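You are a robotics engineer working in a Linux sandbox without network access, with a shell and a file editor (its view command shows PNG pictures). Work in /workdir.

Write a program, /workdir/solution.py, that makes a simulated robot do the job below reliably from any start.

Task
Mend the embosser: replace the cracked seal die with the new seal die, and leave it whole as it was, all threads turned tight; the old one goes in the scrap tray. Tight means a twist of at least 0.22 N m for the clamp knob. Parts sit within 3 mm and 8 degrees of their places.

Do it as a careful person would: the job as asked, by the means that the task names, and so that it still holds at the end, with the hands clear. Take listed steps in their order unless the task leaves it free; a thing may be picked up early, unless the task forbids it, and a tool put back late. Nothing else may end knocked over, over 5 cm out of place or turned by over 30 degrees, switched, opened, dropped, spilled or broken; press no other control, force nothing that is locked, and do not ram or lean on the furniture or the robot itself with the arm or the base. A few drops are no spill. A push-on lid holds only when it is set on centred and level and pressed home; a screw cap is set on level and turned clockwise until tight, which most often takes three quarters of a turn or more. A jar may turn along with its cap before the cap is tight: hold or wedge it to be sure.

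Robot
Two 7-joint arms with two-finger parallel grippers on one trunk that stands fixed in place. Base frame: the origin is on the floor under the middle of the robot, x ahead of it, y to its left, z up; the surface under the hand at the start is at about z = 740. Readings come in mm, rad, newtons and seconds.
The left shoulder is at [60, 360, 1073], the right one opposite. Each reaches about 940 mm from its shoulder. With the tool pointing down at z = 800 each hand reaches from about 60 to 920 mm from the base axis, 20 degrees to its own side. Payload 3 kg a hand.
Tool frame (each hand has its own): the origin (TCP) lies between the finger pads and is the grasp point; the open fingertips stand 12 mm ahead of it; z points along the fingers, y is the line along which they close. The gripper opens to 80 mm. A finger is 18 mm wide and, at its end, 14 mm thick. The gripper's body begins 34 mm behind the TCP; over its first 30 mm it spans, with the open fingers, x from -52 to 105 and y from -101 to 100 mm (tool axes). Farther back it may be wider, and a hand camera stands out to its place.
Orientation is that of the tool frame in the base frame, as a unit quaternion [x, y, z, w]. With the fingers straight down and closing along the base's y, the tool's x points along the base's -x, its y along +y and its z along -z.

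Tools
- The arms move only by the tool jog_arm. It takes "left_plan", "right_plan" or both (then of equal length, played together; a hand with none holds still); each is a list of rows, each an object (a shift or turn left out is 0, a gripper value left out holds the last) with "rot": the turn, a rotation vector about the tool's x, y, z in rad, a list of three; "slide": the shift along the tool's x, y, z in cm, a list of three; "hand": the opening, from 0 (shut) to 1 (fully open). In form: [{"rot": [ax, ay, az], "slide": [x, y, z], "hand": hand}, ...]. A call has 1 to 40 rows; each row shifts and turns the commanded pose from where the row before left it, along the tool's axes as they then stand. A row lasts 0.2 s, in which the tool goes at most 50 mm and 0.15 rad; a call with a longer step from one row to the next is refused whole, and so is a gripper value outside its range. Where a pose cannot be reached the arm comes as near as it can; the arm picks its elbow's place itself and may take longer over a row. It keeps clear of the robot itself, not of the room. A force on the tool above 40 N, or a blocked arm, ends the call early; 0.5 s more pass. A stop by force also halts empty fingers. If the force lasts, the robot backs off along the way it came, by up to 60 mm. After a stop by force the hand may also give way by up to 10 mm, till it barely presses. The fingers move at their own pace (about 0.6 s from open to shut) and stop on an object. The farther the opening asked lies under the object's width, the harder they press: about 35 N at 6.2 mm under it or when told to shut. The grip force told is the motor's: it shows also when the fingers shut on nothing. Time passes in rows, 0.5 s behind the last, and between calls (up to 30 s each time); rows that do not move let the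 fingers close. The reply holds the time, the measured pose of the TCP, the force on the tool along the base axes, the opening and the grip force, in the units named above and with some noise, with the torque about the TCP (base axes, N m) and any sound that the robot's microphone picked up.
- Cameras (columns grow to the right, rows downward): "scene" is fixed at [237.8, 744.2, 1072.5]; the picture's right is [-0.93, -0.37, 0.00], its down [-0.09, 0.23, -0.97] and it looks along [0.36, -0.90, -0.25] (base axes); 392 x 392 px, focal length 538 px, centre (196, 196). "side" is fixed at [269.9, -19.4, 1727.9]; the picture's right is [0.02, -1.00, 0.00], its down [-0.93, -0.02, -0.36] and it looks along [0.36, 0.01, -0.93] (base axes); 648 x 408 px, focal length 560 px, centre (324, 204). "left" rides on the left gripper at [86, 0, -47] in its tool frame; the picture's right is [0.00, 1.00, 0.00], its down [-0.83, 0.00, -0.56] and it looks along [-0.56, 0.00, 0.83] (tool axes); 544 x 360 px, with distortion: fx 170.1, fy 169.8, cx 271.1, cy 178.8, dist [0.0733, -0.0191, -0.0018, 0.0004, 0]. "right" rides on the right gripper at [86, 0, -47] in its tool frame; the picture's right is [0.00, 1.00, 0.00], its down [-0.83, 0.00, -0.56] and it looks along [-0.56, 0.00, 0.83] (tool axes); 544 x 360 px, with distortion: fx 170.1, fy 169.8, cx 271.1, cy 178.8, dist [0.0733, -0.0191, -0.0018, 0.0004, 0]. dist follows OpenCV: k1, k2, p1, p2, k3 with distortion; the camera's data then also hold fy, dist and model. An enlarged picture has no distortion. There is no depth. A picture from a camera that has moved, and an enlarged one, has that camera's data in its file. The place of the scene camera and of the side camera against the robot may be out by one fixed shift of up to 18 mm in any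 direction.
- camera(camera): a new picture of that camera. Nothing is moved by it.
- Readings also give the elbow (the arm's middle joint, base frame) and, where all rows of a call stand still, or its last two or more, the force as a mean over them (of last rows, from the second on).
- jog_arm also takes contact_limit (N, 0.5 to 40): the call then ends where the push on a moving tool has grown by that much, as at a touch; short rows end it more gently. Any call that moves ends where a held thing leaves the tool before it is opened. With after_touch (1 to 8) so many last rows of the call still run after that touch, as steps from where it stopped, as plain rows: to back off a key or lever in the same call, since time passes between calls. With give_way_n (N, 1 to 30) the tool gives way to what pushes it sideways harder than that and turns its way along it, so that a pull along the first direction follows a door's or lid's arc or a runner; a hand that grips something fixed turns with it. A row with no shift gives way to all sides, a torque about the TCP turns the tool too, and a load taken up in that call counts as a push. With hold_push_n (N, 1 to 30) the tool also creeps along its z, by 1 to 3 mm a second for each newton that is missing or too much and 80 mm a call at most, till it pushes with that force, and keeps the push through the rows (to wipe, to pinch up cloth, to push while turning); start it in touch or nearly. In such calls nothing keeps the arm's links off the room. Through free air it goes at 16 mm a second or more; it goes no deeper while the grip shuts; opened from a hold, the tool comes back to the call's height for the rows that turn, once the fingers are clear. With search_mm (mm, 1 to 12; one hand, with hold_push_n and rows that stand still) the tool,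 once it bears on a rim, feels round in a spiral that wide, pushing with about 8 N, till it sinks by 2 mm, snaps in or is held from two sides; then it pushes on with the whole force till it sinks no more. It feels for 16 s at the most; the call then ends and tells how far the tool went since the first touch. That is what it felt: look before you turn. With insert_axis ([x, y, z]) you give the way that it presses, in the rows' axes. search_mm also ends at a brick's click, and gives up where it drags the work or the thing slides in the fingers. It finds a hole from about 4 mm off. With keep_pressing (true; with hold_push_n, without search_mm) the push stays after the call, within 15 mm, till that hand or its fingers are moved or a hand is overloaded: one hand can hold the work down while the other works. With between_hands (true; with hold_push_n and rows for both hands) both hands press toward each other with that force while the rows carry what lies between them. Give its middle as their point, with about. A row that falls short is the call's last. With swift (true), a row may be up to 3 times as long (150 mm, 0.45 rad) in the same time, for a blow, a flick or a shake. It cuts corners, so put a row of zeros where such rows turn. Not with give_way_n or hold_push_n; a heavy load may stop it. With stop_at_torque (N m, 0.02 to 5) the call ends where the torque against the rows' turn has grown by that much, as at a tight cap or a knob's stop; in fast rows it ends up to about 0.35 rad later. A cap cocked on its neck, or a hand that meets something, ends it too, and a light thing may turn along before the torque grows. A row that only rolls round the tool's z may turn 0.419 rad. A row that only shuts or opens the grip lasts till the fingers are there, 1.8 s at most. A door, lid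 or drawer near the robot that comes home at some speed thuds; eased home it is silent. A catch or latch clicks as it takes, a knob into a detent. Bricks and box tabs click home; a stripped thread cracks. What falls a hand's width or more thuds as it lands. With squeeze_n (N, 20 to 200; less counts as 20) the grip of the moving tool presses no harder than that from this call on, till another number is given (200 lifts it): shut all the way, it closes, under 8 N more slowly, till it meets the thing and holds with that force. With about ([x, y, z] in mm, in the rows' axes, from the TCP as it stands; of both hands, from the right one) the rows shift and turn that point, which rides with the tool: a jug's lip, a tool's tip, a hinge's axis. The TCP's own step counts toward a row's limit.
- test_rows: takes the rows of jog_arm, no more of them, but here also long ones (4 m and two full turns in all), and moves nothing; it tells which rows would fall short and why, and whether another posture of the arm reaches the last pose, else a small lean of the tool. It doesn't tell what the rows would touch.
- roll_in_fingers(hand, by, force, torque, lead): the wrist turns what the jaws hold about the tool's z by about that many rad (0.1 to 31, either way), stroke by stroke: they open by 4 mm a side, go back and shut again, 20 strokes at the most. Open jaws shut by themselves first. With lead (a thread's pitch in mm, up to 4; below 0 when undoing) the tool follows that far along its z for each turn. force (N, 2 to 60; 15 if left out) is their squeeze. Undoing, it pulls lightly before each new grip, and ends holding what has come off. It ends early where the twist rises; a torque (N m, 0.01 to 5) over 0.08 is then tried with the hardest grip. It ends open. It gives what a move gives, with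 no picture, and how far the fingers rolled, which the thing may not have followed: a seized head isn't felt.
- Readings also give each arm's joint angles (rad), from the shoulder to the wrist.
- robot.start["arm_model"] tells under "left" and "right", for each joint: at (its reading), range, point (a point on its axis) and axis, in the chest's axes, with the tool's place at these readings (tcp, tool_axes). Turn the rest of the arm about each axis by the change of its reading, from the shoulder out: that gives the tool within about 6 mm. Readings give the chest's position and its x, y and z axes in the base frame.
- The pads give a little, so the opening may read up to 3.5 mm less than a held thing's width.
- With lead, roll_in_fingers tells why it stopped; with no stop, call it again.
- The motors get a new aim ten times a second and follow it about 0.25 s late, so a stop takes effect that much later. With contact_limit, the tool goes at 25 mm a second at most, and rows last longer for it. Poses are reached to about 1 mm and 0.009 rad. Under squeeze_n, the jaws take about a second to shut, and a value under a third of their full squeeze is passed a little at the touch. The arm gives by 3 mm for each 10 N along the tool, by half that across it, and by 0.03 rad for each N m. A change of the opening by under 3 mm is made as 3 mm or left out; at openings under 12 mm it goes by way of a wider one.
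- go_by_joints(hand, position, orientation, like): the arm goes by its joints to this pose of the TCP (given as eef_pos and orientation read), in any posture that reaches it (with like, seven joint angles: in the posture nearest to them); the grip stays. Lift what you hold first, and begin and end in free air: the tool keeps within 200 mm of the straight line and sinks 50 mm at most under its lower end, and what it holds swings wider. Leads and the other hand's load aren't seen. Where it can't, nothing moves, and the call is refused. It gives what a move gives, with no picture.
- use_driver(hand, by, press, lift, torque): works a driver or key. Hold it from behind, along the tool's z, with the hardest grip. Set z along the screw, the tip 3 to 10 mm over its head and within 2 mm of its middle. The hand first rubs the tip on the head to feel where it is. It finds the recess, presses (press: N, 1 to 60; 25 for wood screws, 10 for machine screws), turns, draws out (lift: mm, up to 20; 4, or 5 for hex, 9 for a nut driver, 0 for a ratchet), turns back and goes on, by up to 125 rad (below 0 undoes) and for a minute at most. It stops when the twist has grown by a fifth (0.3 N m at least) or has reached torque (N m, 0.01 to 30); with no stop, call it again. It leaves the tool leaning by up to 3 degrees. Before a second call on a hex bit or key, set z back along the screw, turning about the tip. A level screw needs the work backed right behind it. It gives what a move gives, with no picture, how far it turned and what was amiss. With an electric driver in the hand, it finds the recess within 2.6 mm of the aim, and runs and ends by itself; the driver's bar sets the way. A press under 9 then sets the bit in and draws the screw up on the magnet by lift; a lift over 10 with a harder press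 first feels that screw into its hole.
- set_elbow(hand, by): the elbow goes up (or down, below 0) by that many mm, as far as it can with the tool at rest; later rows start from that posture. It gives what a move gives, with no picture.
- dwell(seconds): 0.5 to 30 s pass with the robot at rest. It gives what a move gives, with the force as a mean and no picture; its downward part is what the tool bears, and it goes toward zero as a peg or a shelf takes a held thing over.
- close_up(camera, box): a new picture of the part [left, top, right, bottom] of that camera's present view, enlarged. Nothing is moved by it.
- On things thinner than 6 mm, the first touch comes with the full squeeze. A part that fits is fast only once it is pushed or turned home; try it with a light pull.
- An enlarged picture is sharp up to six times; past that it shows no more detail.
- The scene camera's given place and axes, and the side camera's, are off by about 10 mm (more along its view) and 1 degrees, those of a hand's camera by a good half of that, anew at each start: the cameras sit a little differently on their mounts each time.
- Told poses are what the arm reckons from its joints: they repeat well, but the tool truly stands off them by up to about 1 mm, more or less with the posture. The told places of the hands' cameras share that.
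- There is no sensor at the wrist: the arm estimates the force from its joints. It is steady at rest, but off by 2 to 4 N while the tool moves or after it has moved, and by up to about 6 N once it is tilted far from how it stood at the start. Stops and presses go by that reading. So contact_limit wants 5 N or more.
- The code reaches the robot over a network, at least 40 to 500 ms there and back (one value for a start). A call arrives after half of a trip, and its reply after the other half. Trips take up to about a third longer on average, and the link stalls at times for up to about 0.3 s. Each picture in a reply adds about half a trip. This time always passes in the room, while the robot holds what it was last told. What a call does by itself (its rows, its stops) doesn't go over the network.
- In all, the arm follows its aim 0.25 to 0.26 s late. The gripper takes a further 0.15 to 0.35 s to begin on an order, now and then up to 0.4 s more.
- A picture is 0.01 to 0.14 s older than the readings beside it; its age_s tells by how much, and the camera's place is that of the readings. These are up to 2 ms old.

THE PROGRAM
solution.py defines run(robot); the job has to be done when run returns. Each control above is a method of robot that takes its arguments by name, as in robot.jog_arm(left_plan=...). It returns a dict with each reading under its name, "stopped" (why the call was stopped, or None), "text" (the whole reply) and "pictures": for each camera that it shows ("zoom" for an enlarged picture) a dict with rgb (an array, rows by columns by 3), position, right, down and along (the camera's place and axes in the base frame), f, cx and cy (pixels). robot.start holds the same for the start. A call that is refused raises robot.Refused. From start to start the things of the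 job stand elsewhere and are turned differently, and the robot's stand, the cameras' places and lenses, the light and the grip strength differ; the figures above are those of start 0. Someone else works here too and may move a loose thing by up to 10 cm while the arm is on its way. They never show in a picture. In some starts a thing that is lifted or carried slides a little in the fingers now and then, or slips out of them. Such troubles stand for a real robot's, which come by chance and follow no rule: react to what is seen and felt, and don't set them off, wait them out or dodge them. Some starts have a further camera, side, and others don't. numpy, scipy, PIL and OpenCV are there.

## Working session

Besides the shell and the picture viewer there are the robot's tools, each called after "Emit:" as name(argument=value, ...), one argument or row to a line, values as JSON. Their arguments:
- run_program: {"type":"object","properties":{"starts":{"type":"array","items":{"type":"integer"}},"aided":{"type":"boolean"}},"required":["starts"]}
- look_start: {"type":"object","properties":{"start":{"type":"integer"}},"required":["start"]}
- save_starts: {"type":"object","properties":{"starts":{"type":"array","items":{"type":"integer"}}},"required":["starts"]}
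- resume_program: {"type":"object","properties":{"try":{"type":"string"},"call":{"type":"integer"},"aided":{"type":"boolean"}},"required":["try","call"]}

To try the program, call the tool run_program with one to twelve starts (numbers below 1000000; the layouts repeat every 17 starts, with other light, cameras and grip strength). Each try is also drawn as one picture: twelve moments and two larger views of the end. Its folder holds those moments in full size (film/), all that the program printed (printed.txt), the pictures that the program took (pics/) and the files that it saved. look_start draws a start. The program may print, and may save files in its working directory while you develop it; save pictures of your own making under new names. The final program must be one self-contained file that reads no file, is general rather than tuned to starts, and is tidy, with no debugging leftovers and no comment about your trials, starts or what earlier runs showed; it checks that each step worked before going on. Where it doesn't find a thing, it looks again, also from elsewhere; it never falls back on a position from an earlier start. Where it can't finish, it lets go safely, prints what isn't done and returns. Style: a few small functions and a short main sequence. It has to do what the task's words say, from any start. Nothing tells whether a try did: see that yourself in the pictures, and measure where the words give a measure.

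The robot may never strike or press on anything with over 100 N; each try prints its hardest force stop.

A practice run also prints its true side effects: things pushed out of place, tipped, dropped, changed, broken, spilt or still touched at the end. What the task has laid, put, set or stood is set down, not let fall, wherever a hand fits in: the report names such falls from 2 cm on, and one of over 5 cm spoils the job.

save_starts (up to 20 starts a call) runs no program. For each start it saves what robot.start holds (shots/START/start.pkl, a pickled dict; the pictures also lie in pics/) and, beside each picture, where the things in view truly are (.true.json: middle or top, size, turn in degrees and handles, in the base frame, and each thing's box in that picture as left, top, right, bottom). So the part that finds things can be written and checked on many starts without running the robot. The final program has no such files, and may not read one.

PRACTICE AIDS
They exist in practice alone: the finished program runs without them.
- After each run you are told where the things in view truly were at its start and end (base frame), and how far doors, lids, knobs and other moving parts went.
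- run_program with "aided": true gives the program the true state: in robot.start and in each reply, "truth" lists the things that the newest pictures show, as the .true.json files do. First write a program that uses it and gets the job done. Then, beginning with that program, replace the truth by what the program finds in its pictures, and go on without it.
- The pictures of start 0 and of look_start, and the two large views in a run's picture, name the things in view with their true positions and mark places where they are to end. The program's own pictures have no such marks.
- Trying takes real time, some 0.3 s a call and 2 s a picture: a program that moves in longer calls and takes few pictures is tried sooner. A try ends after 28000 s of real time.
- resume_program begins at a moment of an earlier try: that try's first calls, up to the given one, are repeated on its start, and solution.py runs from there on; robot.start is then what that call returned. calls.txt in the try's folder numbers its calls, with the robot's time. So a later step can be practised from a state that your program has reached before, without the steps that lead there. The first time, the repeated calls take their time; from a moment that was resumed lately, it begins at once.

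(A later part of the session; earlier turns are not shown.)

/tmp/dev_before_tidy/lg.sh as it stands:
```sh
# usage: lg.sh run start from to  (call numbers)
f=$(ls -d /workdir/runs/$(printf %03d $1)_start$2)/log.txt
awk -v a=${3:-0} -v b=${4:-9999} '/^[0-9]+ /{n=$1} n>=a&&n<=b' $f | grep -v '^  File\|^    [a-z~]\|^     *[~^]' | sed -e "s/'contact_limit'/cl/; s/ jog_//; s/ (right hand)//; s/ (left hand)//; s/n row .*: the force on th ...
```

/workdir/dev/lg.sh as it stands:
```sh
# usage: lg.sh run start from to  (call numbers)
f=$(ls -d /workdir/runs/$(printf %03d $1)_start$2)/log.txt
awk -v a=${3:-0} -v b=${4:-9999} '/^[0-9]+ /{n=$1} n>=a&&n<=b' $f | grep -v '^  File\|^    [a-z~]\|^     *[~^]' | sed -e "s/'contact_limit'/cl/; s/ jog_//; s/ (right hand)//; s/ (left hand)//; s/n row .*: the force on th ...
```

```bash
cd /workdir && bash dev/lg.sh 44 145 0 135 200 | grep -v "close_up\|camera"
```

```text
1 t494 r 1 [607.2 38.8 913.7] yaw 46 F [0.7 1.5 0.1] Mz 0.25 op 45.9 0.1 q 0.8 0.6 -0.2 -0.2 
2 t496 r 6 [607.6 38.6 1020.2] yaw 46 F [1.2 1.5 -1.1] Mz 0.18 op 45.9 0.0 q 0.8 0.4 -0.2 -0.2 
3 t498 r 7 [600.3 -100.0 1030.1] yaw -0 F [-0.1 0.7 -0.2] Mz 0.33 op 45.9 0.2 q 0.7 0.3 -0.3 0.3 
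5 t500 r 4 [539.9 -219.1 1029.4] yaw -17 F [-0.1 2.3 0.2] Mz 0.19 op 45.9 0.1 q 0.7 -0.0 -0.4 0.5 
7 t502 r 8 [600.2 79.7 1030.5] yaw -34 F [1.1 0.1 -0.3] Mz 0.3 op 45.9 0.1 q 0.9 0.6 -0.3 1.1 
9 t504 r 4 [681.5 -34.1 952.2] yaw -34 F [0.8 1.7 -0.8] Mz 0.18 op 45.9 0.2 q 0.8 0.6 -0.3 0.9 
 spot knob 35 [0.92] knob at [626.5 -13.2 763.8] ypr [-165. 0. -180.] MID [626.7 -13.3 751.9] lean 180 TRUE [626.0 -13.0 752.0] yaw -90.0 tilt 180 (n10) 3.7s
11 t509 r 4 [602.0 9.9 852.2] yaw -43 F [-0.1 1.7 0.4] Mz 0.31 op 45.9 0.1 q 0.9 0.6 -0.4 1.2 
13 t513 r 16 [623.6 -46.7 932.3] yaw 84 F [0.0 2.0 -0.8] Mz 0.13 op 45.9 0.0 q 0.5 0.4 -0.0 -1.0 
15 t517 r 15 [659.3 -2.8 932.1] yaw -161 F [-0.2 1.4 0.2] Mz 0.18 op 45.9 0.0 q 0.3 0.6 0.3 -2.8 
 marked 1.789
 marked 0.000
 examine True [0.89 0.89 0.89 0.89 0.89 0.89 0.89 0.86 'of 35'] knob at [625.4 -11.6 763.9] ypr [-113. -2.9 -175.6] MID [626. -13.1 751.8] lean 175 TRUE [626.0 -13.0 752.0] yaw -90.0 tilt 180 (n16) 2.
 route knob embosser -> table left grip w35 grasp yaw 90 lean 180 goal [500. 20. 764.] yaw -0 lean 180 1.4s
17 t521 r 2 [659.3 -3.0 970.3] yaw -161 F [0.5 1.4 -0.3] Mz 0.1 op 45.9 0.1 q 0.3 0.6 0.3 -2.8 
18 t527 r 25 [558.9 -499.8 979.8] yaw -0 F [0.5 1.5 0.2] Mz 0.29 op 45.9 0.0 q -0.1 0.0 -0.2 -0.3 
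19 t528 l 1 [559.3 500.0 1020.4] yaw 0 F [-0.5 -0.8 -1.1] Mz 0.08 op 51.9 0.1 q 0.3 -0.0 -0.5 -0.3 
20 t534 l 27 [682.5 -69.7 1020.4] yaw 147 F [-0.1 -0.8 -0.3] Mz -0.04 op 51.9 0.0 q 0.5 0.8 0.1 -3.1 
21 t535 l 4 [682.2 -70.9 900.0] yaw 147 F [0.4 -1.3 -1.6] Mz 0.09 op 51.9 0.1 q 0.6 0.9 0.1 -3.1 
24 t541 l 27 [684.9 -71.6 900.8] yaw 0 F [-1.0 -0.9 -2.5] Mz 0.0 op 51.9 0.1 q 0.9 0.9 -0.5 0.4 
26 t544 l 11 [687.7 -68.3 899.7] yaw -80 F [3.3 -2.1 -0.3] Mz 0.01 op 51.9 0.0 q 0.8 0.9 -0.3 -0.9 
28 t546 l 4 [698.3 -39.4 898.8] yaw -107 F [-0.7 -2.9 -1.1] Mz -0.06 op 51.9 0.0 q 0.7 0.9 -0.2 -1.4 
 spot tray 7 [0.76 0.88] tray at [724.9 183.1 740. ] ypr [0. 0. 0.] ERR [-0.1 3.1 0. ] 0.0 0.2s
 calibrate left [] base at [ 729.8 -100.2 740. ] ypr [-0. -0. -0.] ERR [-0.2 -0.2 0. ] -0.0 [-1.5 2.6 -1.5] [ 0.39 -0.03 0.35] 1.1s
 route knob embosser -> table left grip w35 grasp yaw 90 lean 180 goal [500. 50. 764.] yaw -0 lean 180 0.8s
30 t548 l 1 [698.0 -39.5 899.9] yaw -106 F [-0.4 -1.2 -1.5] Mz -0.12 op 45.9 0.1 q 0.7 0.9 -0.2 -1.4 
31 t551 l 12 [624.3 -9.8 809.6] yaw -23 F [0.4 -1.6 -0.6] Mz 0.01 op 45.9 0.0 q 1.0 0.8 -0.4 -0.2 
32 t552 l 1 [623.6 -9.8 793.6] yaw -23 F [1.4 -1.1 -0.8] Mz 0.03 op 45.9 0.1 q 1.0 0.8 -0.4 -0.2 
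 measure True [0.99] knob at [625.6 -11.5 763.9] ypr [-114.3 -2.9 -175.6] MID [626.2 -12.9 751.8] lean 175 TRUE [626.0 -13.0 752.0] yaw -90.0 tilt 180 (n33) 0.1s
34 t553 l 1 [624.9 -10.2 780.3] yaw -24 F [1.7 -1.3 -1.4] Mz 0.04 op 45.9 0.0 q 0.9 0.8 -0.4 -0.2 
35 t555 l 8 {cl: 7} [625.6 -11.3 758.5] yaw -24 F [3.4 1.7 -0.1] Mz 0.04 op 45.9 0.1 q 0.9 0.9 -0.4 -0.2 
36 t556 l 1 [626.1 -11.7 758.2] yaw -24 F [0.1 -0.8 -1.2] Mz -0.01 op 34.8 38.1 q 0.9 0.9 -0.4 -0.2 
37 t558 l 4 {cl: 15} [626.2 -11.7 779.2] yaw -24 F [1.7 -1.0 -2.9] Mz -0.04 op 34.5 38.0 q 1.0 0.8 -0.4 -0.2 
 route knob embosser -> table left grip w35 grasp yaw 90 lean 180 goal [500. 50. 764.] yaw -0 lean 180 0.1s
38 t559 l 2 [626.3 -10.8 809.6] yaw -24 F [0.5 0.4 -1.9] Mz -0.09 op 34.5 38.2 q 1.0 0.8 -0.4 -0.2 
39 t561 l 9 [500.0 49.5 809.3] yaw -90 F [1.3 -1.4 -2.3] Mz 0.0 op 34.5 37.7 q 0.9 0.5 -0.3 -1.1 
40 t562 l 2 [500.4 49.5 778.2] yaw -90 F [1.5 -2.4 -0.6] Mz 0.02 op 34.5 37.9 q 0.9 0.5 -0.3 -1.2 
 load [0.65 0.68 0.61 0.59 0.2] EXPECT knob at [500.1 49.6 783.9] ypr [ 179.6 0.2 -180. ] MID [500.2 49.6 772. ] lean 180 TRUE [500.0 49.0 772.0] yaw -158.0 tilt 174 (n41) 
 FIT knob at [500.4 47.7 783.3] ypr [177.7 0.5 179.9] MID [500.5 47.7 771.4] lean 179 TRUE [500.0 49.0 772.0] yaw -158.0 tilt 174 (n41)
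42 t563 l 2 [500.2 52.4 764.6] yaw -88 F [0.5 -0.2 -1.5] Mz -0.01 op 34.5 37.9 q 0.9 0.6 -0.2 -1.2 
43 t565 l 3 {cl: 6} [500.3 51.9 759.6] yaw -88 F [0.9 -1.2 -0.8] Mz 0.06 op 34.5 38.3 q 0.9 0.6 -0.2 -1.2 iTOUCH 
44 t566 l 1 [500.3 51.9 759.6] yaw -88 F [1.0 -1.2 -0.9] Mz 0.09 op 45.6 0.1 q 0.9 0.6 -0.2 -1.2 
45 t568 l 5 [499.4 51.9 820.0] yaw -88 F [1.8 -2.0 -1.0] Mz -0.04 op 45.6 0.1 q 0.9 0.4 -0.3 -1.1 
46 t569 l 3 [501.2 23.9 914.3] yaw -88 F [0.6 -1.8 -1.9] Mz -0.08 op 45.6 0.1 q 1.0 0.3 -0.3 -1.0 
 spot knob 35 [0.89] knob at [500.4 67.7 757.3] ypr [ 90. -90. 0.] MID [500.4 55.8 757.3] lean 90 TRUE [501.0 52.0 752.0] yaw -156.0 tilt 180 (n47) 4.0s
48 t576 l 15 [530.6 40.4 856.6] yaw 152 F [1.2 -1.3 -0.5] Mz 0.18 op 45.6 0.1 q 0.6 0.4 -0.0 -3.0 
50 t580 l 16 [496.8 88.8 856.5] yaw -83 F [2.0 -3.1 0.1] Mz 0.06 op 45.6 0.2 q 1.0 0.3 -0.4 -1.1 
52 t584 l 16 [474.0 34.8 857.6] yaw 39 F [0.8 0.0 -1.5] Mz 0.03 op 45.6 0.0 q 1.5 0.4 -0.8 1.0 
 marked 2.203
 marked 0.000
 examine True [0.9 0.9 0.9 0.9 0.9 0.9 0.9 0.83 'of 35'] knob at [500.4 52.3 763.8] ypr [-44.3 -1.7 179.6] MID [500.7 51.9 751.9] lean 178 TRUE [501.0 52.0 752.0] yaw -156.0 tilt 180 (n53) 2.8s
 route knob embosser -> table right grip w35 grasp yaw -0 lean 150 goal [512. 50. 763.] yaw -0 lean 105 3.0s
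54 t592 l 6 [473.9 35.0 970.2] yaw 39 F [1.2 0.3 -1.3] Mz -0.02 op 45.6 0.0 q 1.6 0.1 -0.9 1.3 
55 t595 l 12 [557.9 500.5 978.4] yaw 0 F [0.4 -0.2 -2.1] Mz 0.06 op 45.6 0.1 q 1.4 -0.4 -1.6 0.1 
 route knob embosser -> table right grip w35 grasp yaw -0 lean 150 goal [512. 50. 763.] yaw -0 lean 105 1.5s
56 t597 r 1 [558.7 -499.8 979.9] yaw 0 F [-0.2 1.7 -0.1] Mz 0.26 op 45.9 0.1 q -0.1 0.0 -0.2 -0.3 
57 t602 r 21 [516.3 37.1 810.0] yaw 136 F [-1.8 -1.4 0.4] Mz 0.11 op 45.9 0.0 q 0.3 0.7 0.4 -2.1 
58 t603 r 1 [516.4 37.6 789.0] yaw 136 F [-0.8 -0.3 0.7] Mz 0.21 op 45.9 0.0 q 0.3 0.7 0.4 -2.1 
 measure True [0.95] knob at [501.4 51.2 763.8] ypr [-43.8 -1.7 179.6] MID [501.6 50.8 751.9] lean 178 TRUE [501.0 52.0 752.0] yaw -156.0 tilt 180 (n59) 0.1s
60 t604 r 1 [512.9 40.2 775.5] yaw 136 F [-0.9 -0.5 0.9] Mz 0.12 op 45.9 0.0 q 0.3 0.7 0.4 -2.1 
61 t606 r 8 {cl: 7} [504.6 47.4 756.8] yaw 136 F [-0.8 -0.2 0.5] Mz 0.23 op 45.9 0.1 q 0.3 0.8 0.4 -2.1 
62 t607 r 1 [504.7 47.3 756.8] yaw 136 F [-1.2 -0.1 0.9] Mz 0.28 op 34.5 38.1 q 0.3 0.8 0.4 -2.1 
63 t609 r 4 {cl: 15} [504.8 47.6 777.0] yaw 137 F [-0.9 0.0 0.2] Mz 0.01 op 34.5 38.4 q 0.3 0.7 0.4 -2.1 
 route knob embosser -> table right grip w35 grasp yaw -0 lean 150 goal [512. 50. 763.] yaw -0 lean 105 0.1s
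64 t610 r 2 [504.7 47.7 809.5] yaw 136 F [-0.1 -0.5 -1.0] Mz 0.21 op 34.5 37.6 q 0.3 0.7 0.4 -2.1 
65 t616 r 27 [504.2 50.0 809.9] yaw 0 F [-0.4 -2.7 -0.8] Mz -0.17 op 34.5 37.8 q 0.8 1.0 -0.3 0.4 
66 t617 r 1 [503.8 51.1 785.4] yaw 0 F [-0.2 -3.3 -0.9] Mz -0.11 op 34.5 38.0 q 0.8 1.0 -0.2 0.4 
 load [0.88 0.89 0.88 0.89 0.63] EXPECT knob at [512. 50.6 782.5] ypr [-179.9 -75. 179.9] MID [499.9 50.7 778.4] lean 105 TRUE [500.0 51.0 778.0] yaw 83.0 tilt 107 (n67) 
 FIT knob at [511.8 51.3 780.7] ypr [-179.5 -74.8 179.9] MID [499.7 51.2 776.5] lean 105 TRUE [500.0 51.0 778.0] yaw 83.0 tilt 107 (n67)
68 t618 r 2 [504.1 49.3 773.5] yaw -0 F [-0.7 -2.6 -1.0] Mz -0.07 op 34.5 37.7 q 0.8 1.0 -0.2 0.3 
69 t619 r 3 {cl: 6} [504.2 50.7 767.3] yaw -0 F [-1.0 -2.4 1.5] Mz -0.04 op 34.5 38.1 q 0.8 1.0 -0.2 0.4 
70 t620 r 1 [503.7 49.7 766.3] yaw -0 F [-0.3 -1.9 -1.7] Mz 0.0 op 46.5 0.2 q 0.8 1.0 -0.2 0.4 
71 t622 r 5 [503.6 49.9 826.6] yaw -0 F [-0.2 -1.9 -1.7] Mz -0.26 op 46.5 0.0 q 0.8 0.9 -0.3 0.4 
72 t624 r 6 [525.5 50.5 926.8] yaw -0 F [-0.8 1.6 0.1] Mz 0.16 op 46.5 0.1 q 1.2 0.4 -0.5 0.6 
 spot knob 35 [0.94] knob at [553.1 53.7 757.3] ypr [ 15. -90. 0.] MID [541. 49.6 757.3] lean 90 TRUE [540.0 51.0 752.0] yaw 112.0 tilt 0 (n73) 3.0s
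74 t628 r 2 [567.8 50.0 924.5] yaw -0 F [-0.3 1.3 -0.2] Mz 0.21 op 46.5 0.0 q 1.1 0.5 -0.5 0.5 
 spot knob 35 [0.94] knob at [542.4 49.6 763.8] ypr [180. 0. 180.] MID [542.4 49.6 751.9] lean 180 TRUE [540.0 51.0 752.0] yaw 112.0 tilt 0 (n75) 2.8s
76 t632 r 4 [512.5 67.3 851.5] yaw -32 F [0.9 0.9 -1.4] Mz 0.29 op 46.5 0.1 q 1.3 0.6 -0.5 1.0 
78 t636 r 16 [545.0 15.8 851.7] yaw 93 F [-0.8 1.6 -0.4] Mz 0.11 op 46.5 0.0 q 0.8 0.5 -0.1 -1.0 
80 t640 r 15 [572.5 65.1 852.6] yaw -152 F [-0.5 0.8 -0.3] Mz 0.11 op 46.5 0.0 q 0.5 0.6 0.2 -2.8 
 marked 0.000
 marked -0.281
 examine True [0.94 0.94 0.94 0.94 0.94 0.94 0.94 0.94 'of 35'] knob at [539.7 50.2 739.4] ypr [44.6 0.9 0.4] ERR [-0.3 -0.8 -0.6] 0.1 2.9s
 route knob embosser -> embosser right grip w35 grasp yaw 45 lean 0 goal [ 770. -101. 837.] yaw 90 lean 0 0.2s
 route knob embosser -> embosser right grip w35 grasp yaw -0 lean 0 goal [ 770. -101. 837.] yaw 22 lean 0 0.1s
82 t644 r 1 [572.3 65.3 852.5] yaw -153 F [-0.4 0.4 -0.6] Mz 0.07 op 46.5 0.0 q 0.5 0.6 0.2 -2.8 
83 t649 r 21 [540.1 51.1 809.8] yaw 45 F [-0.3 1.0 -0.7] Mz 0.39 op 46.5 0.0 q 1.0 0.7 -0.3 -0.3 
84 t650 r 1 [541.8 51.0 794.0] yaw 45 F [-0.5 1.4 0.0] Mz 0.18 op 46.5 0.1 q 1.0 0.7 -0.3 -0.3 
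 measure True [0.88] knob at [539.2 50.1 739.4] ypr [44.9 0.9 0.4] ERR [-0.8 -0.9 -0.6] 0.4 0.1s
86 t650 r 1 [538.9 50.3 780.8] yaw 45 F [-0.4 1.2 -0.4] Mz 0.39 op 46.5 0.1 q 1.0 0.7 -0.3 -0.3 
87 t652 r 8 {cl: 7} [540.4 49.7 757.4] yaw 45 F [-0.4 0.9 -0.4] Mz 0.2 op 46.5 0.1 q 1.0 0.8 -0.3 -0.3 
88 t654 r 1 [540.3 49.6 757.3] yaw 45 F [-0.3 1.0 -0.4] Mz 0.19 op 35.1 38.3 q 1.0 0.8 -0.3 -0.3 
89 t656 r 4 {cl: 15} [540.4 49.7 777.2] yaw 45 F [-0.7 0.8 -1.4] Mz 0.01 op 35.1 38.0 q 1.0 0.7 -0.3 -0.3 
 route knob embosser -> embosser right grip w35 grasp yaw 0 lean 0 goal [ 770. -101. 837.] yaw -0 lean 0 0.0s
90 t657 r 5 [539.6 49.7 863.5] yaw 45 F [-0.5 2.1 -1.1] Mz 0.11 op 0.0 29.8 q 1.0 0.6 -0.3 -0.2 stopped in row 4: the held thing left the tool 
>>> Trying again: the knob slipped out of the fingers
91 t658 r 1 [539.7 49.7 863.6] yaw 45 F [-0.6 2.0 -0.9] Mz 0.1 op 45.9 0.1 q 1.0 0.6 -0.3 -0.2 
92 t659 r 2 [539.0 49.8 900.2] yaw 45 F [-0.4 0.6 -0.3] Mz 0.22 op 45.9 0.0 q 1.0 0.5 -0.3 -0.2 
93 t660 r 1 [557.2 68.5 914.2] yaw 45 F [-1.3 0.2 -0.5] Mz 0.26 op 45.9 0.0 q 1.0 0.5 -0.3 -0.2 
 spot knob 35 [0.91] knob at [472.5 12.9 757.3] ypr [ 90. -90. 0.] MID [472.5 1. 757.3] lean 90 TRUE [473.0 1.0 758.0] yaw 173.0 tilt 90 (n94) 5.0s
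95 t667 r 3 [490.6 19.7 923.7] yaw 45 F [0.5 1.1 -0.4] Mz 0.3 op 45.9 0.1 q 1.1 0.3 -0.3 -0.2 
 spot knob 35 [0.82] knob at [469.1 12.3 757.3] ypr [105. -90. 0.] MID [4.732e+02 2.000e-01 7.573e+02] lean 90 TRUE [473.0 1.0 758.0] yaw 173.0 tilt 90 (n96) 2.3s
97 t672 r 10 [443.9 16.7 897.8] yaw -30 F [-1.1 1.4 0.5] Mz 0.22 op 45.9 0.0 q 1.3 0.3 -0.5 1.1 
99 t676 r 16 [476.2 -33.0 857.9] yaw 94 F [0.3 1.5 -1.1] Mz 0.34 op 45.9 0.1 q 0.9 0.3 -0.2 -1.1 
101 t679 r 15 [502.9 15.9 857.8] yaw -152 F [0.9 0.7 -1.0] Mz 0.12 op 45.9 0.2 q 0.6 0.4 0.1 -2.9 
 marked 0.000
 marked -0.288
 examine True [0.98 0.98 0.98 0.98 0.98 0.98 0.98 0.98 'of 35'] knob at [474.9 12.8 756.9] ypr [-66. 88.8 31.4] MID [4.729e+02 6.000e-01 7.572e+02] lean 89 TRUE [473.0 1.0 758.0] yaw 173.0 tilt 90 (n1
 route knob embosser -> table left grip w35 grasp yaw -0 lean 45 goal [504. 50. 743.] yaw 180 lean 15 0.6s
103 t684 r 6 [502.8 15.5 969.7] yaw -152 F [1.0 1.5 -1.2] Mz 0.27 op 45.9 0.1 q 0.5 0.2 0.2 -2.9 
104 t690 r 26 [561.8 -499.2 980.0] yaw 0 F [0.6 1.7 0.0] Mz 0.23 op 45.9 0.1 q 0.0 0.0 -0.3 -0.3 
105 set_ t691 l {'by': 300} [558.0 499.6 978.7] yaw 0 F [1.1 -2.1 -0.1] Mz 0.03 op 45.6 0.1 q 1.5 -0.1 -1.8 -0.1 ['left OOR: row 1']
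 route knob embosser -> table left grip w35 grasp yaw -0 lean 38 goal [496. 50. 743.] yaw -0 lean 15 0.4s
106 t692 l 1 [557.9 500.1 978.6] yaw 0 F [0.4 -0.9 -0.5] Mz 0.04 op 45.6 0.0 q 1.5 -0.1 -1.8 -0.1 
107 t696 l 19 [485.2 65.9 840.8] yaw -79 F [-0.6 0.2 0.1] Mz 0.1 op 45.6 0.3 q 2.9 -1.6 -1.6 0.1 ['left OOR: row 16 (row 16: joint 1 at its end (1 is at the shoulder); short by 15.0 mm and 0.']
108 set_ t697 l {'by': 300} [485.0 65.9 841.3] yaw -80 F [-0.1 1.1 0.7] Mz 0.14 op 45.6 0.0 q 2.9 -1.6 -1.6 0.1 ['left OOR: row 1']
109 t698 l 4 [485.1 66.0 841.2] yaw -79 F [-0.1 1.2 0.7] Mz 0.14 op 45.6 0.1 q 2.9 -1.6 -1.6 0.1 ['left OOR: row 1 (row 1: joint 1 at its end (1 is at the shoulder); short by 26.0 mm and 0.08']
110 set_ t699 l {'by': 300} [485.1 66.0 841.2] yaw -79 F [-0.1 1.2 0.6] Mz 0.14 op 45.6 0.0 q 2.9 -1.6 -1.6 0.1 ['left OOR: row 1']
>>> Trying again: the arm stopped short of its goal
111 t700 l 1 [485.1 66.0 841.2] yaw -79 F [-0.1 1.1 0.6] Mz 0.15 op 45.6 0.1 q 2.9 -1.6 -1.6 0.1 
112 t701 l 3 [484.3 66.4 900.1] yaw -79 F [-1.5 0.9 0.1] Mz 0.01 op 45.6 0.1 q 2.9 -1.4 -1.6 0.1 
113 t703 l 6 [478.0 -25.0 925.0] yaw -79 F [1.2 0.1 -2.8] Mz 0.0 op 45.6 0.2 q 2.6 -1.4 -1.5 0.1 
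 spot knob 35 [0.86] knob at [464.5 -11.8 757.3] ypr [-120. -90. 0.] MID [ 4.724e+02 -3.000e-01 7.573e+02] lean 90 TRUE [473.0 1.0 758.0] yaw 173.0 tilt 90 (n114) 4.6s
115 t711 l 14 [442.8 -15.0 857.0] yaw 28 F [1.3 1.4 -2.0] Mz 0.01 op 45.6 0.1 q 2.6 -1.3 -1.7 2.1 
117 t715 l 16 [475.1 32.3 857.1] yaw -94 F [1.9 -1.8 -0.4] Mz -0.04 op 45.6 0.0 q 2.5 -1.4 -1.7 -0.2 
119 t719 l 15 [502.7 -16.0 857.2] yaw 152 F [1.0 -0.7 -1.1] Mz 0.03 op 45.6 0.1 q 2.6 -1.5 -1.6 -2.2 
 marked 0.412
 marked 0.000
 examine True [0.89 0.89 0.89 0.89 0.88 0.88 0.88 0.88 'of 35'] knob at [474.6 13.1 757. ] ypr [-147.3 88.9 -50.4] MID [472.7 1. 757.2] lean 89 TRUE [473.0 1.0 758.0] yaw 173.0 tilt 90 (n120) 2.8s
 route knob embosser -> table right grip w35 grasp yaw 180 lean 60 goal [500. 54. 743.] yaw -90 lean 15 0.6s
121 t724 l 6 [501.3 -16.4 969.8] yaw 152 F [1.8 0.8 -0.9] Mz -0.05 op 45.6 0.0 q 2.6 -1.4 -1.5 -2.2 
122 t729 l 26 [561.5 500.2 979.7] yaw -0 F [1.5 -1.7 -0.8] Mz 0.08 op 45.6 0.0 q 1.5 -1.2 -1.4 0.5 
 route knob embosser -> table right grip w35 grasp yaw 180 lean 68 goal [473. -7. 743.] yaw -135 lean 15 0.5s
123 t731 r 1 [562.0 -499.4 979.9] yaw 0 F [-0.3 1.7 -0.1] Mz 0.12 op 45.9 0.1 q 0.0 0.0 -0.3 -0.3 
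124 t735 r 13 [474.1 -18.0 806.9] yaw 83 F [-0.8 0.6 1.9] Mz 0.22 op 45.9 0.1 q 0.3 0.5 0.4 -1.5 
125 t736 r 1 [470.7 -15.7 792.1] yaw 83 F [-1.5 0.8 0.5] Mz 0.22 op 45.9 0.1 q 0.3 0.5 0.4 -1.6 
 measure True [0.99] knob at [474.4 13.5 757. ] ypr [-146.3 88.9 -50.4] MID [472.8 1.4 757.2] lean 89 TRUE [473.0 1.0 758.0] yaw 173.0 tilt 90 (n126) 0.1s
127 t737 r 1 [471.9 -12.2 780.0] yaw 84 F [-2.2 0.7 0.9] Mz 0.3 op 45.9 0.0 q 0.3 0.6 0.4 -1.6 
128 t739 r 8 {cl: 7} [472.7 -2.8 760.2] yaw 84 F [0.0 0.1 1.5] Mz 0.35 op 45.9 0.1 q 0.3 0.6 0.4 -1.6 
129 t741 r 1 [472.7 -3.0 760.3] yaw 84 F [0.1 0.1 1.5] Mz 0.35 op 35.1 38.6 q 0.3 0.6 0.4 -1.6 
130 t742 r 4 {cl: 15} [473.0 -2.9 780.3] yaw 84 F [0.0 0.0 0.6] Mz 0.23 op 35.1 38.1 q 0.3 0.6 0.4 -1.5 
 route knob embosser -> table right grip w35 grasp yaw 180 lean 68 goal [500. 54. 743.] yaw -90 lean 15 0.1s
131 t743 r 2 [473.0 -3.2 809.4] yaw 84 F [-0.5 0.4 0.4] Mz 0.2 op 35.1 38.4 q 0.3 0.5 0.4 -1.5 
132 t746 r 10 [499.7 52.6 810.9] yaw 90 F [-0.9 2.8 -2.7] Mz 0.2 op 35.1 38.0 q 1.1 1.0 -0.3 -0.6 
133 t747 r 2 [500.5 53.2 779.9] yaw 90 F [-1.4 2.1 -2.0] Mz 0.22 op 35.1 37.9 q 1.1 1.1 -0.3 -0.6 
 load [1.0 1.0 1.0 1.0 1.0] EXPECT knob at [500.5 54.4 763. ] ypr [-90. 14.8 -0. ] MID [500.5 50.3 775.1] lean 15 TRUE [500.0 51.0 775.0] yaw -113.0 tilt 15 (n134) 
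 FIT knob at [500. 53.8 763. ] ypr [-89.6 14.2 0. ] MID [500.1 50. 775.1] lean 14 TRUE [500.0 51.0 775.0] yaw -113.0 tilt 15 (n134)
135 t748 r 2 [499.9 52.8 765.4] yaw 89 F [0.7 2.5 -2.5] Mz 0.0 op 35.1 38.3 q 1.1 1.1 -0.3 -0.6 
```

```bash
cd /workdir && bash dev/lg.sh 45 145 0 300 220 | grep  "route\|examine [TF]\|marked\|roll\|seated [TF]\|>>>"
```

```text
 marked 0.994
 marked 0.000
 examine True [0.79 0.79 0.79 0.79 0.79 0.79 0.79 0.76 'of 35'] knob at [ 769.6 -100.8 853.2] ypr [ -3.4 -0.6 -179. ] MID [ 769.7 -100.5 841.2] lean 179 TRUE [770.0 -100.0 842.0] yaw 109.0 tilt 180 (n16) 2.5s
 route knob embosser -> table right grip w35 grasp yaw -135 lean 180 goal [500. 20. 764.] yaw -0 lean 180 0.8s
 route knob embosser -> table right grip w35 grasp yaw -135 lean 180 goal [500. 20. 764.] yaw -0 lean 180 0.7s
22 roll t770 r {'by': 2 'lead': 1.25 'force': 15} [770.4 -100.8 847.1] yaw 2 F [-1.1 1.2 0.1] Mz 0.23 op 53.4 0.0 q 0.3 0.9 0.1 0.4 it turns too hard or the strokes slip at about 0.89 N m ['fingers rolled: 0.122' 'stroke
23 roll t836 r {'by': -31 'lead': -1.25 'force': 30} [770.0 -101.1 849.6] yaw -127 F [-0.6 2.1 0.0] Mz 0.22 op 55.8 0.1 q -0.1 1.0 0.7 -3.4 ['fingers rolled: -14.486' 'strokes: 6']
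24 roll t900 r {'by': -31 'lead': -1.25 'force': 30} [770.0 -100.8 852.7] yaw -137 F [-0.1 1.7 0.0] Mz 0.22 op 53.7 0.0 q -0.0 1.0 0.6 -3.3 ['fingers rolled: -12.392' 'strokes: 5']
25 roll t965 r {'by': -31 'lead': -1.25 'force': 30} [769.9 -101.0 855.1] yaw -137 F [0.4 0.5 -1.3] Mz 0.24 op 53.7 0.0 q -0.0 1.0 0.6 -3.3 ['fingers rolled: -12.566' 'strokes: 5']
26 roll t983 r {'by': -31 'lead': -1.25 'force': 30} [769.5 -101.1 860.4] yaw -137 F [0.3 1.2 -1.0] Mz 0.17 op 34.5 30.0 q -0.0 1.0 0.6 -3.3 it has come off its thread and is still held ['fingers rolled: -3.142' 'strokes
 route knob embosser -> table right grip w35 grasp yaw -135 lean 180 goal [500. 20. 764.] yaw -0 lean 180 0.1s
 marked 2.004
 marked 0.000
 examine True [0.97 0.97 0.97 0.97 0.97 0.97 0.97 0.9 'of 35'] knob at [500.2 20. 763.4] ypr [ -90.2 -0.4 -179. ] MID [500.5 19.9 751.5] lean 179 TRUE [500.0 21.0 752.0] yaw 112.0 tilt 180 (n34) 2.5s
 route knob embosser -> table right grip w35 grasp yaw -0 lean 158 goal [500. 62. 763.] yaw 90 lean 105 2.7s
 route knob embosser -> table right grip w35 grasp yaw -0 lean 158 goal [500. 62. 763.] yaw 90 lean 105 1.3s
 route knob embosser -> table right grip w35 grasp yaw -0 lean 158 goal [500. 62. 763.] yaw 90 lean 105 0.2s
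 marked 0.000
 marked -0.296
 examine True [0.97 0.97 0.96 0.96 0.96 0.96 0.96 0.96 'of 35'] knob at [499. 65.8 756.9] ypr [-61. 88.9 29.7] MID [498.8 53.8 757.2] lean 89 TRUE [498.0 54.0 758.0] yaw 180.0 tilt 90 (n68) 2.6s
 route knob embosser -> table left grip w35 grasp yaw -0 lean 38 goal [496. 50. 743.] yaw -0 lean 15 0.6s
 route knob embosser -> table left grip w35 grasp yaw -0 lean 38 goal [496. 50. 743.] yaw -0 lean 15 0.3s
 route knob embosser -> table left grip w35 grasp yaw 0 lean 38 goal [496. 50. 743.] yaw -0 lean 15 0.1s
 marked 0.000
 marked -0.344
 examine True [0.99 0.99 0.99 0.99 0.99 0.99 0.99 0.99 'of 35'] knob at [494.4 49.9 739.9] ypr [ 0.7 -0.2 0.3] ERR [ 0.4 -0.1 -0.1] 0.2 2.8s
 route knob embosser -> embosser right grip w35 grasp yaw 135 lean 0 goal [ 770. -101. 837.] yaw -0 lean 0 0.2s
 route knob embosser -> embosser right grip w35 grasp yaw 135 lean 0 goal [ 770. -101. 837.] yaw 22 lean 0 0.1s
 route knob embosser -> embosser right grip w35 grasp yaw 135 lean 0 goal [ 770. -101. 837.] yaw -0 lean 0 0.0s
122 roll t1220 r {'by': 31 'lead': 1.25 'force': 15 'torque': 0.35} [769.8 -101.1 853.0] yaw -85 F [-0.5 1.9 0.2] Mz 0.26 op 54.0 0.1 q 0.5 0.9 -0.2 1.8 ['fingers rolled: 19.548' 'strokes: 7']
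123 roll t1287 r {'by': 31 'lead': 1.25 'force': 15 'torque': 0.35} [769.8 -100.4 851.0] yaw -85 F [-0.4 1.4 0.0] Mz 0.16 op 54.0 0.1 q 0.5 0.9 -0.2 1.7 ['fingers rolled: 15.708' 'strokes: 6']
124 roll t1320 r {'by': 31 'lead': 1.25 'force': 15 'torque': 0.35} [769.8 -100.9 850.5] yaw 34 F [0.5 1.4 -0.4] Mz 0.37 op 53.1 0.1 q 0.3 0.9 0.1 -0.2 the twist at the wrist rose to the torque asked for ['fingers rolled
 seated True [0.87 0.69 0.88 0.89 0.68 0.91] knob at [ 768.9 -101.3 831.6] ypr [32.8 -0. -0.1] ERR [-1.1 -1.3 1.6] 0.3 off [1.93 0.18]
>>> done
```

```bash
cd /workdir && bash dev/lg.sh 44 145 136 213 230 | grep -v "close_up\|camera"; grep -l go_b runs/*/log.txt runs/*/calls.txt 2>/dev/null | head; grep -n go_by_joints -r dev | head
```

```text
136 t749 r 3 {cl: 6} [500.5 53.2 759.6] yaw 89 F [0.5 2.0 -2.1] Mz 0.09 op 35.1 37.8 q 1.1 1.1 -0.3 -0.6 
137 t750 r 1 [500.5 53.2 759.6] yaw 89 F [0.6 1.8 -2.3] Mz 0.08 op 46.2 0.1 q 1.1 1.1 -0.3 -0.6 
138 t752 r 5 [500.2 53.6 818.8] yaw 89 F [-0.3 1.3 -2.7] Mz 0.01 op 46.2 0.0 q 1.2 1.0 -0.4 -0.6 
139 t754 r 7 [500.9 76.6 920.4] yaw 89 F [-0.1 0.9 0.1] Mz 0.19 op 46.2 0.0 q 1.0 0.4 -0.2 -0.8 
 spot knob 35 [0.86] knob at [501. 58.2 763.8] ypr [180. 0. 180.] MID [501. 58.2 751.9] lean 180 TRUE [501.0 56.0 752.0] yaw -116.0 tilt 0 (n140) 3.6s
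141 t761 r 15 [470.8 72.6 851.6] yaw -26 F [-0.5 0.7 0.0] Mz 0.14 op 46.2 0.0 q 1.3 0.5 -0.5 1.0 
143 t765 r 16 [505.1 24.5 891.5] yaw 96 F [-0.6 1.2 -0.8] Mz 0.15 op 46.2 0.0 q 0.9 0.4 -0.2 -1.0 
145 t768 r 11 [534.7 58.4 852.3] yaw -179 F [-0.8 1.4 -0.5] Mz 0.2 op 46.2 0.0 q 0.7 0.5 0.1 -2.4 
 marked 0.000
 marked -0.298
 examine True [0.95 0.95 0.95 0.92 0.92 0.92 0.92 0.92 'of 35'] knob at [500.9 55.7 739.7] ypr [42.2 1.3 -0.1] ERR [-0.1 -0.3 -0.3] 0.7 2.8s
 route knob embosser -> embosser right grip w35 grasp yaw 135 lean 0 goal [ 770. -101. 837.] yaw 22 lean 0 0.2s
 route knob embosser -> embosser right grip w35 grasp yaw 45 lean 0 goal [ 770. -101. 837.] yaw 90 lean 0 0.1s
147 t772 r 1 [534.4 58.8 852.3] yaw -180 F [-0.8 1.7 -0.2] Mz 0.21 op 46.2 0.1 q 0.7 0.5 0.1 -2.4 
148 t775 r 12 [501.6 55.8 809.6] yaw 87 F [0.0 2.1 -0.2] Mz 0.26 op 46.2 0.0 q 1.0 0.6 -0.2 -0.9 
149 t776 r 1 [501.9 57.0 794.2] yaw 87 F [-1.3 0.6 -0.7] Mz 0.3 op 46.2 0.0 q 1.0 0.6 -0.2 -0.9 
 measure True [0.98] knob at [500.6 55.2 739.7] ypr [42.5 1.3 -0.1] ERR [-0.4 -0.8 -0.3] 1.0 0.1s
151 t777 r 1 [501.4 56.1 780.9] yaw 88 F [-0.4 1.4 0.7] Mz 0.23 op 46.2 0.0 q 1.0 0.7 -0.2 -0.9 
152 t779 r 8 {cl: 7} [501.2 55.5 757.9] yaw 87 F [-0.8 1.2 0.2] Mz 0.46 op 46.2 0.0 q 1.0 0.7 -0.2 -0.9 
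153 t781 r 1 [501.0 55.2 757.6] yaw 87 F [-1.1 1.0 0.7] Mz 0.32 op 35.1 38.3 q 1.0 0.7 -0.2 -0.9 
154 t782 r 4 {cl: 15} [501.0 55.3 777.5] yaw 87 F [0.0 2.3 -0.5] Mz 0.03 op 35.1 37.8 q 1.0 0.7 -0.2 -0.9 
 route knob embosser -> embosser right grip w35 grasp yaw 45 lean 1 goal [ 770. -101. 837.] yaw -0 lean 0 0.0s
155 t784 r 5 [501.0 55.3 887.3] yaw 87 F [0.0 1.9 0.2] Mz 0.0 op 0.0 29.7 q 1.0 0.4 -0.3 -0.9 stopped in row 5: the held thing left the tool 
>>> Trying again: the knob slipped out of the fingers
156 t785 r 1 [500.7 55.2 887.4] yaw 87 F [0.1 1.5 0.5] Mz 0.16 op 45.9 0.0 q 1.0 0.4 -0.3 -0.9 
157 t785 r 1 [500.7 55.3 900.4] yaw 87 F [-0.4 2.3 -0.4] Mz 0.15 op 45.9 0.1 q 1.0 0.4 -0.3 -0.9 
158 t787 r 4 [515.7 77.3 913.8] yaw 57 F [0.2 1.3 -0.1] Mz 0.29 op 45.9 0.1 q 1.1 0.5 -0.3 -0.4 
 spot knob 35 [0.86] knob at [474. 116.2 757.3] ypr [ 45. -90. 0.] MID [463.9 106.2 757.3] lean 90 TRUE [464.0 113.0 752.0] yaw -174.0 tilt 180 (n159) 3.2s
160 t791 r 2 [477.6 127.5 924.2] yaw 57 F [-0.4 1.1 -0.7] Mz 0.22 op 45.9 0.0 q 1.2 0.5 -0.3 -0.3 
 spot knob 35 [0.91] knob at [460.8 101.3 749.6] ypr [75. 57.3 -0. ] MID [464.3 112.5 758.2] lean 57 TRUE [464.0 113.0 752.0] yaw -174.0 tilt 180 (n161) 2.7s
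162 t796 r 10 [432.6 124.8 858.3] yaw -22 F [0.7 1.6 0.1] Mz 0.2 op 45.9 0.0 q 1.4 0.6 -0.5 1.0 
164 t800 r 12 [454.0 80.0 857.9] yaw 72 F [-0.1 0.6 -0.5] Mz 0.23 op 45.9 0.1 q 1.1 0.4 -0.2 -0.5 
166 t804 r 19 [491.3 133.6 858.3] yaw -142 F [0.8 1.2 0.3] Mz 0.13 op 45.9 0.0 q 0.7 0.6 0.2 -2.8 
 marked 1.652
 marked 0.000
 examine True [0.96 0.96 0.96 0.96 0.96 0.96 0.96 0.88 'of 35'] knob at [464.4 112.8 763.7] ypr [-151.6 -0.9 -178.3] MID [464.6 112.2 751.7] lean 178 TRUE [464.0 113.0 752.0] yaw -174.0 tilt 180 (n167) 2.9s
 route knob embosser -> table left grip w35 grasp yaw 180 lean 158 goal [500. 68. 763.] yaw 90 lean 105 2.4s
168 t811 r 6 [491.4 132.7 969.9] yaw -142 F [-0.5 1.0 -0.4] Mz 0.28 op 45.9 0.1 q 0.6 0.4 0.3 -2.9 
169 t817 r 28 [557.7 -499.3 978.4] yaw -0 F [0.5 1.7 0.3] Mz 0.25 op 45.9 0.1 q 0.0 0.0 -0.3 -0.3 
170 set_ t819 l {'by': 300} [561.2 499.8 979.9] yaw -0 F [0.5 1.9 -1.4] Mz -0.1 op 45.6 0.0 q 1.5 -0.2 -1.7 -0.1 ['left OOR: row 1']
 route knob embosser -> table left grip w35 grasp yaw 180 lean 158 goal [500. 68. 763.] yaw 90 lean 105 1.1s
171 t821 l 1 [561.1 499.7 979.8] yaw -0 F [0.5 -0.1 -2.1] Mz -0.1 op 45.6 0.1 q 1.5 -0.2 -1.7 -0.1 
172 t826 l 22 [479.8 122.2 810.2] yaw -152 F [1.7 -1.7 -2.8] Mz -0.01 op 45.6 0.1 q 2.3 -1.0 -2.0 -1.7 
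173 t827 l 1 [479.9 121.7 789.3] yaw -152 F [1.0 -1.7 -1.1] Mz 0.14 op 45.6 0.1 q 2.4 -1.1 -2.0 -1.7 
 measure True [0.99] knob at [463.8 112.2 763.7] ypr [-149.2 -0.9 -178.3] MID [463.9 111.7 751.7] lean 178 TRUE [464.0 113.0 752.0] yaw -174.0 tilt 180 (n174) 0.1s
175 t828 l 1 [474.1 119.3 777.7] yaw -149 F [-0.5 -1.7 -2.3] Mz -0.01 op 45.6 0.2 q 2.4 -1.1 -2.0 -1.7 
176 t830 l 8 {cl: 7} [467.5 114.3 757.0] yaw -149 F [2.2 -2.9 -1.9] Mz 0.0 op 45.6 0.1 q 2.4 -1.1 -2.1 -1.7 
177 t832 l 1 [467.5 114.2 757.0] yaw -149 F [2.1 -2.9 -1.7] Mz 0.0 op 34.8 38.1 q 2.4 -1.1 -2.1 -1.7 
178 t833 l 4 {cl: 15} [466.9 114.1 777.8] yaw -149 F [1.7 -1.1 -1.1] Mz -0.16 op 34.8 37.3 q 2.4 -1.1 -2.0 -1.7 
 route knob embosser -> table left grip w35 grasp yaw -180 lean 157 goal [500. 38. 763.] yaw 90 lean 105 0.2s
179 t834 l 2 [466.4 114.3 809.2] yaw -149 F [1.5 -1.2 -3.0] Mz -0.09 op 34.5 37.6 q 2.3 -1.0 -2.0 -1.7 
180 t838 l 17 [496.1 55.7 810.6] yaw -98 F [-1.5 -0.1 1.2] Mz -0.09 op 34.5 37.9 q 2.9 -1.7 -1.6 -0.2 ['left OOR: row 16 (row 16: joint 1 2 at its end (1 is at the shoulder); short by 5.0 mm and ']
181 set_ t839 l {'by': 300} [495.9 55.6 810.6] yaw -98 F [-1.4 -0.1 1.1] Mz -0.08 op 34.5 38.0 q 2.9 -1.7 -1.6 -0.2 ['left OOR: row 1']
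182 t840 l 3 [495.9 55.6 810.6] yaw -98 F [-1.5 -0.1 1.1] Mz -0.08 op 34.5 37.6 q 2.9 -1.7 -1.6 -0.2 ['left OOR: row 1 (row 1: joint 1 2 at its end (1 is at the shoulder); short by 4.0 mm and 0.']
183 set_ t840 l {'by': 300} [495.9 55.6 810.6] yaw -98 F [-1.6 -0.2 1.3] Mz -0.08 op 34.5 37.8 q 2.9 -1.7 -1.6 -0.2 ['left OOR: row 1']
>>> Trying again: the arm stopped short of its goal
 route knob embosser -> table left grip w35 grasp yaw -180 lean 157 goal [500. 38. 763.] yaw 90 lean 105 0.2s
184 t841 l 3 [495.9 55.6 810.6] yaw -98 F [-1.4 -0.1 1.1] Mz -0.1 op 34.5 37.8 q 2.9 -1.7 -1.6 -0.2 ['left OOR: row 1 (row 1: joint 1 2 at its end (1 is at the shoulder); short by 4.0 mm and 0.']
185 set_ t842 l {'by': 300} [495.9 55.6 810.6] yaw -98 F [-1.4 0.0 1.2] Mz -0.07 op 34.5 37.6 q 2.9 -1.7 -1.6 -0.2 ['left OOR: row 1']
186 t843 l 3 [495.9 55.6 810.6] yaw -98 F [-1.5 -0.3 1.1] Mz -0.07 op 34.5 37.6 q 2.9 -1.7 -1.6 -0.2 ['left OOR: row 1 (row 1: joint 1 2 at its end (1 is at the shoulder); short by 4.0 mm and 0.']
187 set_ t844 l {'by': 300} [495.9 55.6 810.6] yaw -98 F [-1.4 -0.2 1.1] Mz -0.1 op 34.5 37.9 q 2.9 -1.7 -1.6 -0.2 ['left OOR: row 1']
>>> Trying again: the arm stopped short of its goal
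 route knob table -> table left grip w35 grasp yaw -180 lean 157 goal [500. 38. 763.] yaw 90 lean 105 0.1s
188 t845 l 3 [495.9 55.6 810.6] yaw -98 F [-1.4 -0.2 1.3] Mz -0.07 op 34.5 37.9 q 2.9 -1.7 -1.6 -0.2 ['left OOR: row 1 (row 1: joint 1 2 at its end (1 is at the shoulder); short by 4.0 mm and 0.']
189 set_ t846 l {'by': 300} [495.9 55.6 810.6] yaw -98 F [-1.4 0.0 1.4] Mz -0.08 op 34.5 37.2 q 2.9 -1.7 -1.6 -0.2 ['left OOR: row 1']
190 t846 l 3 [495.9 55.6 810.6] yaw -98 F [-1.3 0.0 1.2] Mz -0.08 op 34.5 37.9 q 2.9 -1.7 -1.6 -0.2 ['left OOR: row 1 (row 1: joint 1 2 at its end (1 is at the shoulder); short by 4.0 mm and 0.']
191 set_ t847 l {'by': 300} [495.9 55.6 810.6] yaw -98 F [-1.5 -0.2 1.2] Mz -0.08 op 34.5 37.2 q 2.9 -1.7 -1.6 -0.2 ['left OOR: row 1']
>>> Trying again: the arm stopped short of its goal
 route knob embosser -> table left grip w35 grasp yaw -180 lean 157 goal [500. 38. 763.] yaw 90 lean 105 0.1s
192 t848 l 3 [495.9 55.6 810.6] yaw -98 F [-1.3 0.0 1.1] Mz -0.06 op 34.5 37.9 q 2.9 -1.7 -1.6 -0.2 ['left OOR: row 1 (row 1: joint 1 2 at its end (1 is at the shoulder); short by 4.0 mm and 0.']
193 set_ t849 l {'by': 300} [495.9 55.6 810.6] yaw -98 F [-1.5 -0.2 1.1] Mz -0.1 op 34.5 37.5 q 2.9 -1.7 -1.6 -0.2 ['left OOR: row 1']
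194 t850 l 3 [495.9 55.6 810.6] yaw -98 F [-1.4 -0.3 1.3] Mz -0.09 op 34.5 37.4 q 2.9 -1.7 -1.6 -0.2 ['left OOR: row 1 (row 1: joint 1 2 at its end (1 is at the shoulder); short by 4.0 mm and 0.']
195 set_ t851 l {'by': 300} [495.9 55.6 810.6] yaw -98 F [-1.5 -0.2 1.0] Mz -0.08 op 34.5 37.5 q 2.9 -1.7 -1.6 -0.2 ['left OOR: row 1']
>>> Trying again: the arm stopped short of its goal
 route knob table -> table left grip w35 grasp yaw -180 lean 157 goal [500. 38. 763.] yaw 90 lean 105 0.1s
196 t852 l 3 [495.9 55.6 810.6] yaw -98 F [-1.5 -0.1 1.1] Mz -0.06 op 34.5 37.7 q 2.9 -1.7 -1.6 -0.2 ['left OOR: row 1 (row 1: joint 1 2 at its end (1 is at the shoulder); short by 4.0 mm and 0.']
197 set_ t852 l {'by': 300} [495.9 55.6 810.6] yaw -98 F [-1.6 -0.2 1.3] Mz -0.08 op 34.5 37.3 q 2.9 -1.7 -1.6 -0.2 ['left OOR: row 1']
198 t853 l 3 [495.9 55.6 810.6] yaw -98 F [-1.4 -0.2 1.1] Mz -0.08 op 34.5 37.8 q 2.9 -1.7 -1.6 -0.2 ['left OOR: row 1 (row 1: joint 1 2 at its end (1 is at the shoulder); short by 4.0 mm and 0.']
199 set_ t854 l {'by': 300} [495.9 55.6 810.6] yaw -98 F [-1.3 -0.3 1.1] Mz -0.07 op 34.5 38.3 q 2.9 -1.7 -1.6 -0.2 ['left OOR: row 1']
>>> Trying again: the arm stopped short of its goal
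 route knob embosser -> table left grip w35 grasp yaw -180 lean 157 goal [500. 38. 763.] yaw 90 lean 105 0.1s
200 t855 l 3 [495.9 55.6 810.6] yaw -98 F [-1.4 -0.2 1.1] Mz -0.07 op 34.5 37.6 q 2.9 -1.7 -1.6 -0.2 ['left OOR: row 1 (row 1: joint 1 2 at its end (1 is at the shoulder); short by 4.0 mm and 0.']
201 set_ t856 l {'by': 300} [495.9 55.6 810.6] yaw -98 F [-1.3 -0.1 1.1] Mz -0.1 op 34.5 37.3 q 2.9 -1.7 -1.6 -0.2 ['left OOR: row 1']
202 t857 l 3 [495.9 55.6 810.6] yaw -98 F [-1.4 -0.2 1.1] Mz -0.09 op 34.5 37.6 q 2.9 -1.7 -1.6 -0.2 ['left OOR: row 1 (row 1: joint 1 2 at its end (1 is at the shoulder); short by 4.0 mm and 0.']
203 set_ t858 l {'by': 300} [495.9 55.6 810.6] yaw -98 F [-1.5 -0.1 1.2] Mz -0.07 op 34.5 37.8 q 2.9 -1.7 -1.6 -0.2 ['left OOR: row 1']
>>> Trying again: the arm stopped short of its goal
>>> Stopped the knob could not be brought to the embosser
 route knob table -> table left grip w35 grasp yaw -180 lean 157 goal [500. 38. 763.] yaw 90 lean 105 0.1s
204 t858 l 3 [495.9 55.6 810.6] yaw -98 F [-1.4 -0.1 1.2] Mz -0.08 op 34.5 37.4 q 2.9 -1.7 -1.6 -0.2 ['left OOR: row 1 (row 1: joint 1 2 at its end (1 is at the shoulder); short by 4.0 mm and 0.']
205 set_ t859 l {'by': 300} [495.9 55.6 810.6] yaw -98 F [-1.5 -0.1 1.3] Mz -0.09 op 34.5 37.7 q 2.9 -1.7 -1.6 -0.2 ['left OOR: row 1']
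206 t860 l 3 [495.9 55.6 810.6] yaw -98 F [-1.5 -0.3 1.0] Mz -0.08 op 34.5 37.4 q 2.9 -1.7 -1.6 -0.2 ['left OOR: row 1 (row 1: joint 1 2 at its end (1 is at the shoulder); short by 4.0 mm and 0.']
207 set_ t861 l {'by': 300} [495.9 55.6 810.6] yaw -98 F [-1.6 -0.1 1.3] Mz -0.08 op 34.5 37.6 q 2.9 -1.7 -1.6 -0.2 ['left OOR: row 1']
208 t865 l 20 {cl: 6} [496.4 57.7 766.3] yaw -98 F [-1.1 1.0 1.9] Mz -0.03 op 34.5 38.1 q 2.9 -1.7 -1.7 -0.2 TOUCH 
209 t866 l 1 [496.4 57.7 766.3] yaw -98 F [-0.5 1.0 1.7] Mz 0.01 op 45.6 0.1 q 2.9 -1.7 -1.7 -0.2 
210 t869 l 11 [497.1 58.1 969.1] yaw -98 F [-0.3 0.9 -0.8] Mz 0.03 op 45.6 0.0 q 2.8 -1.3 -1.5 -0.2 
211 t874 l 18 [559.8 498.1 981.2] yaw 0 F [-0.5 0.9 -1.5] Mz 0.05 op 45.6 0.1 q 1.5 -1.4 -1.4 0.6 
runs/016_start4/calls.txt
```

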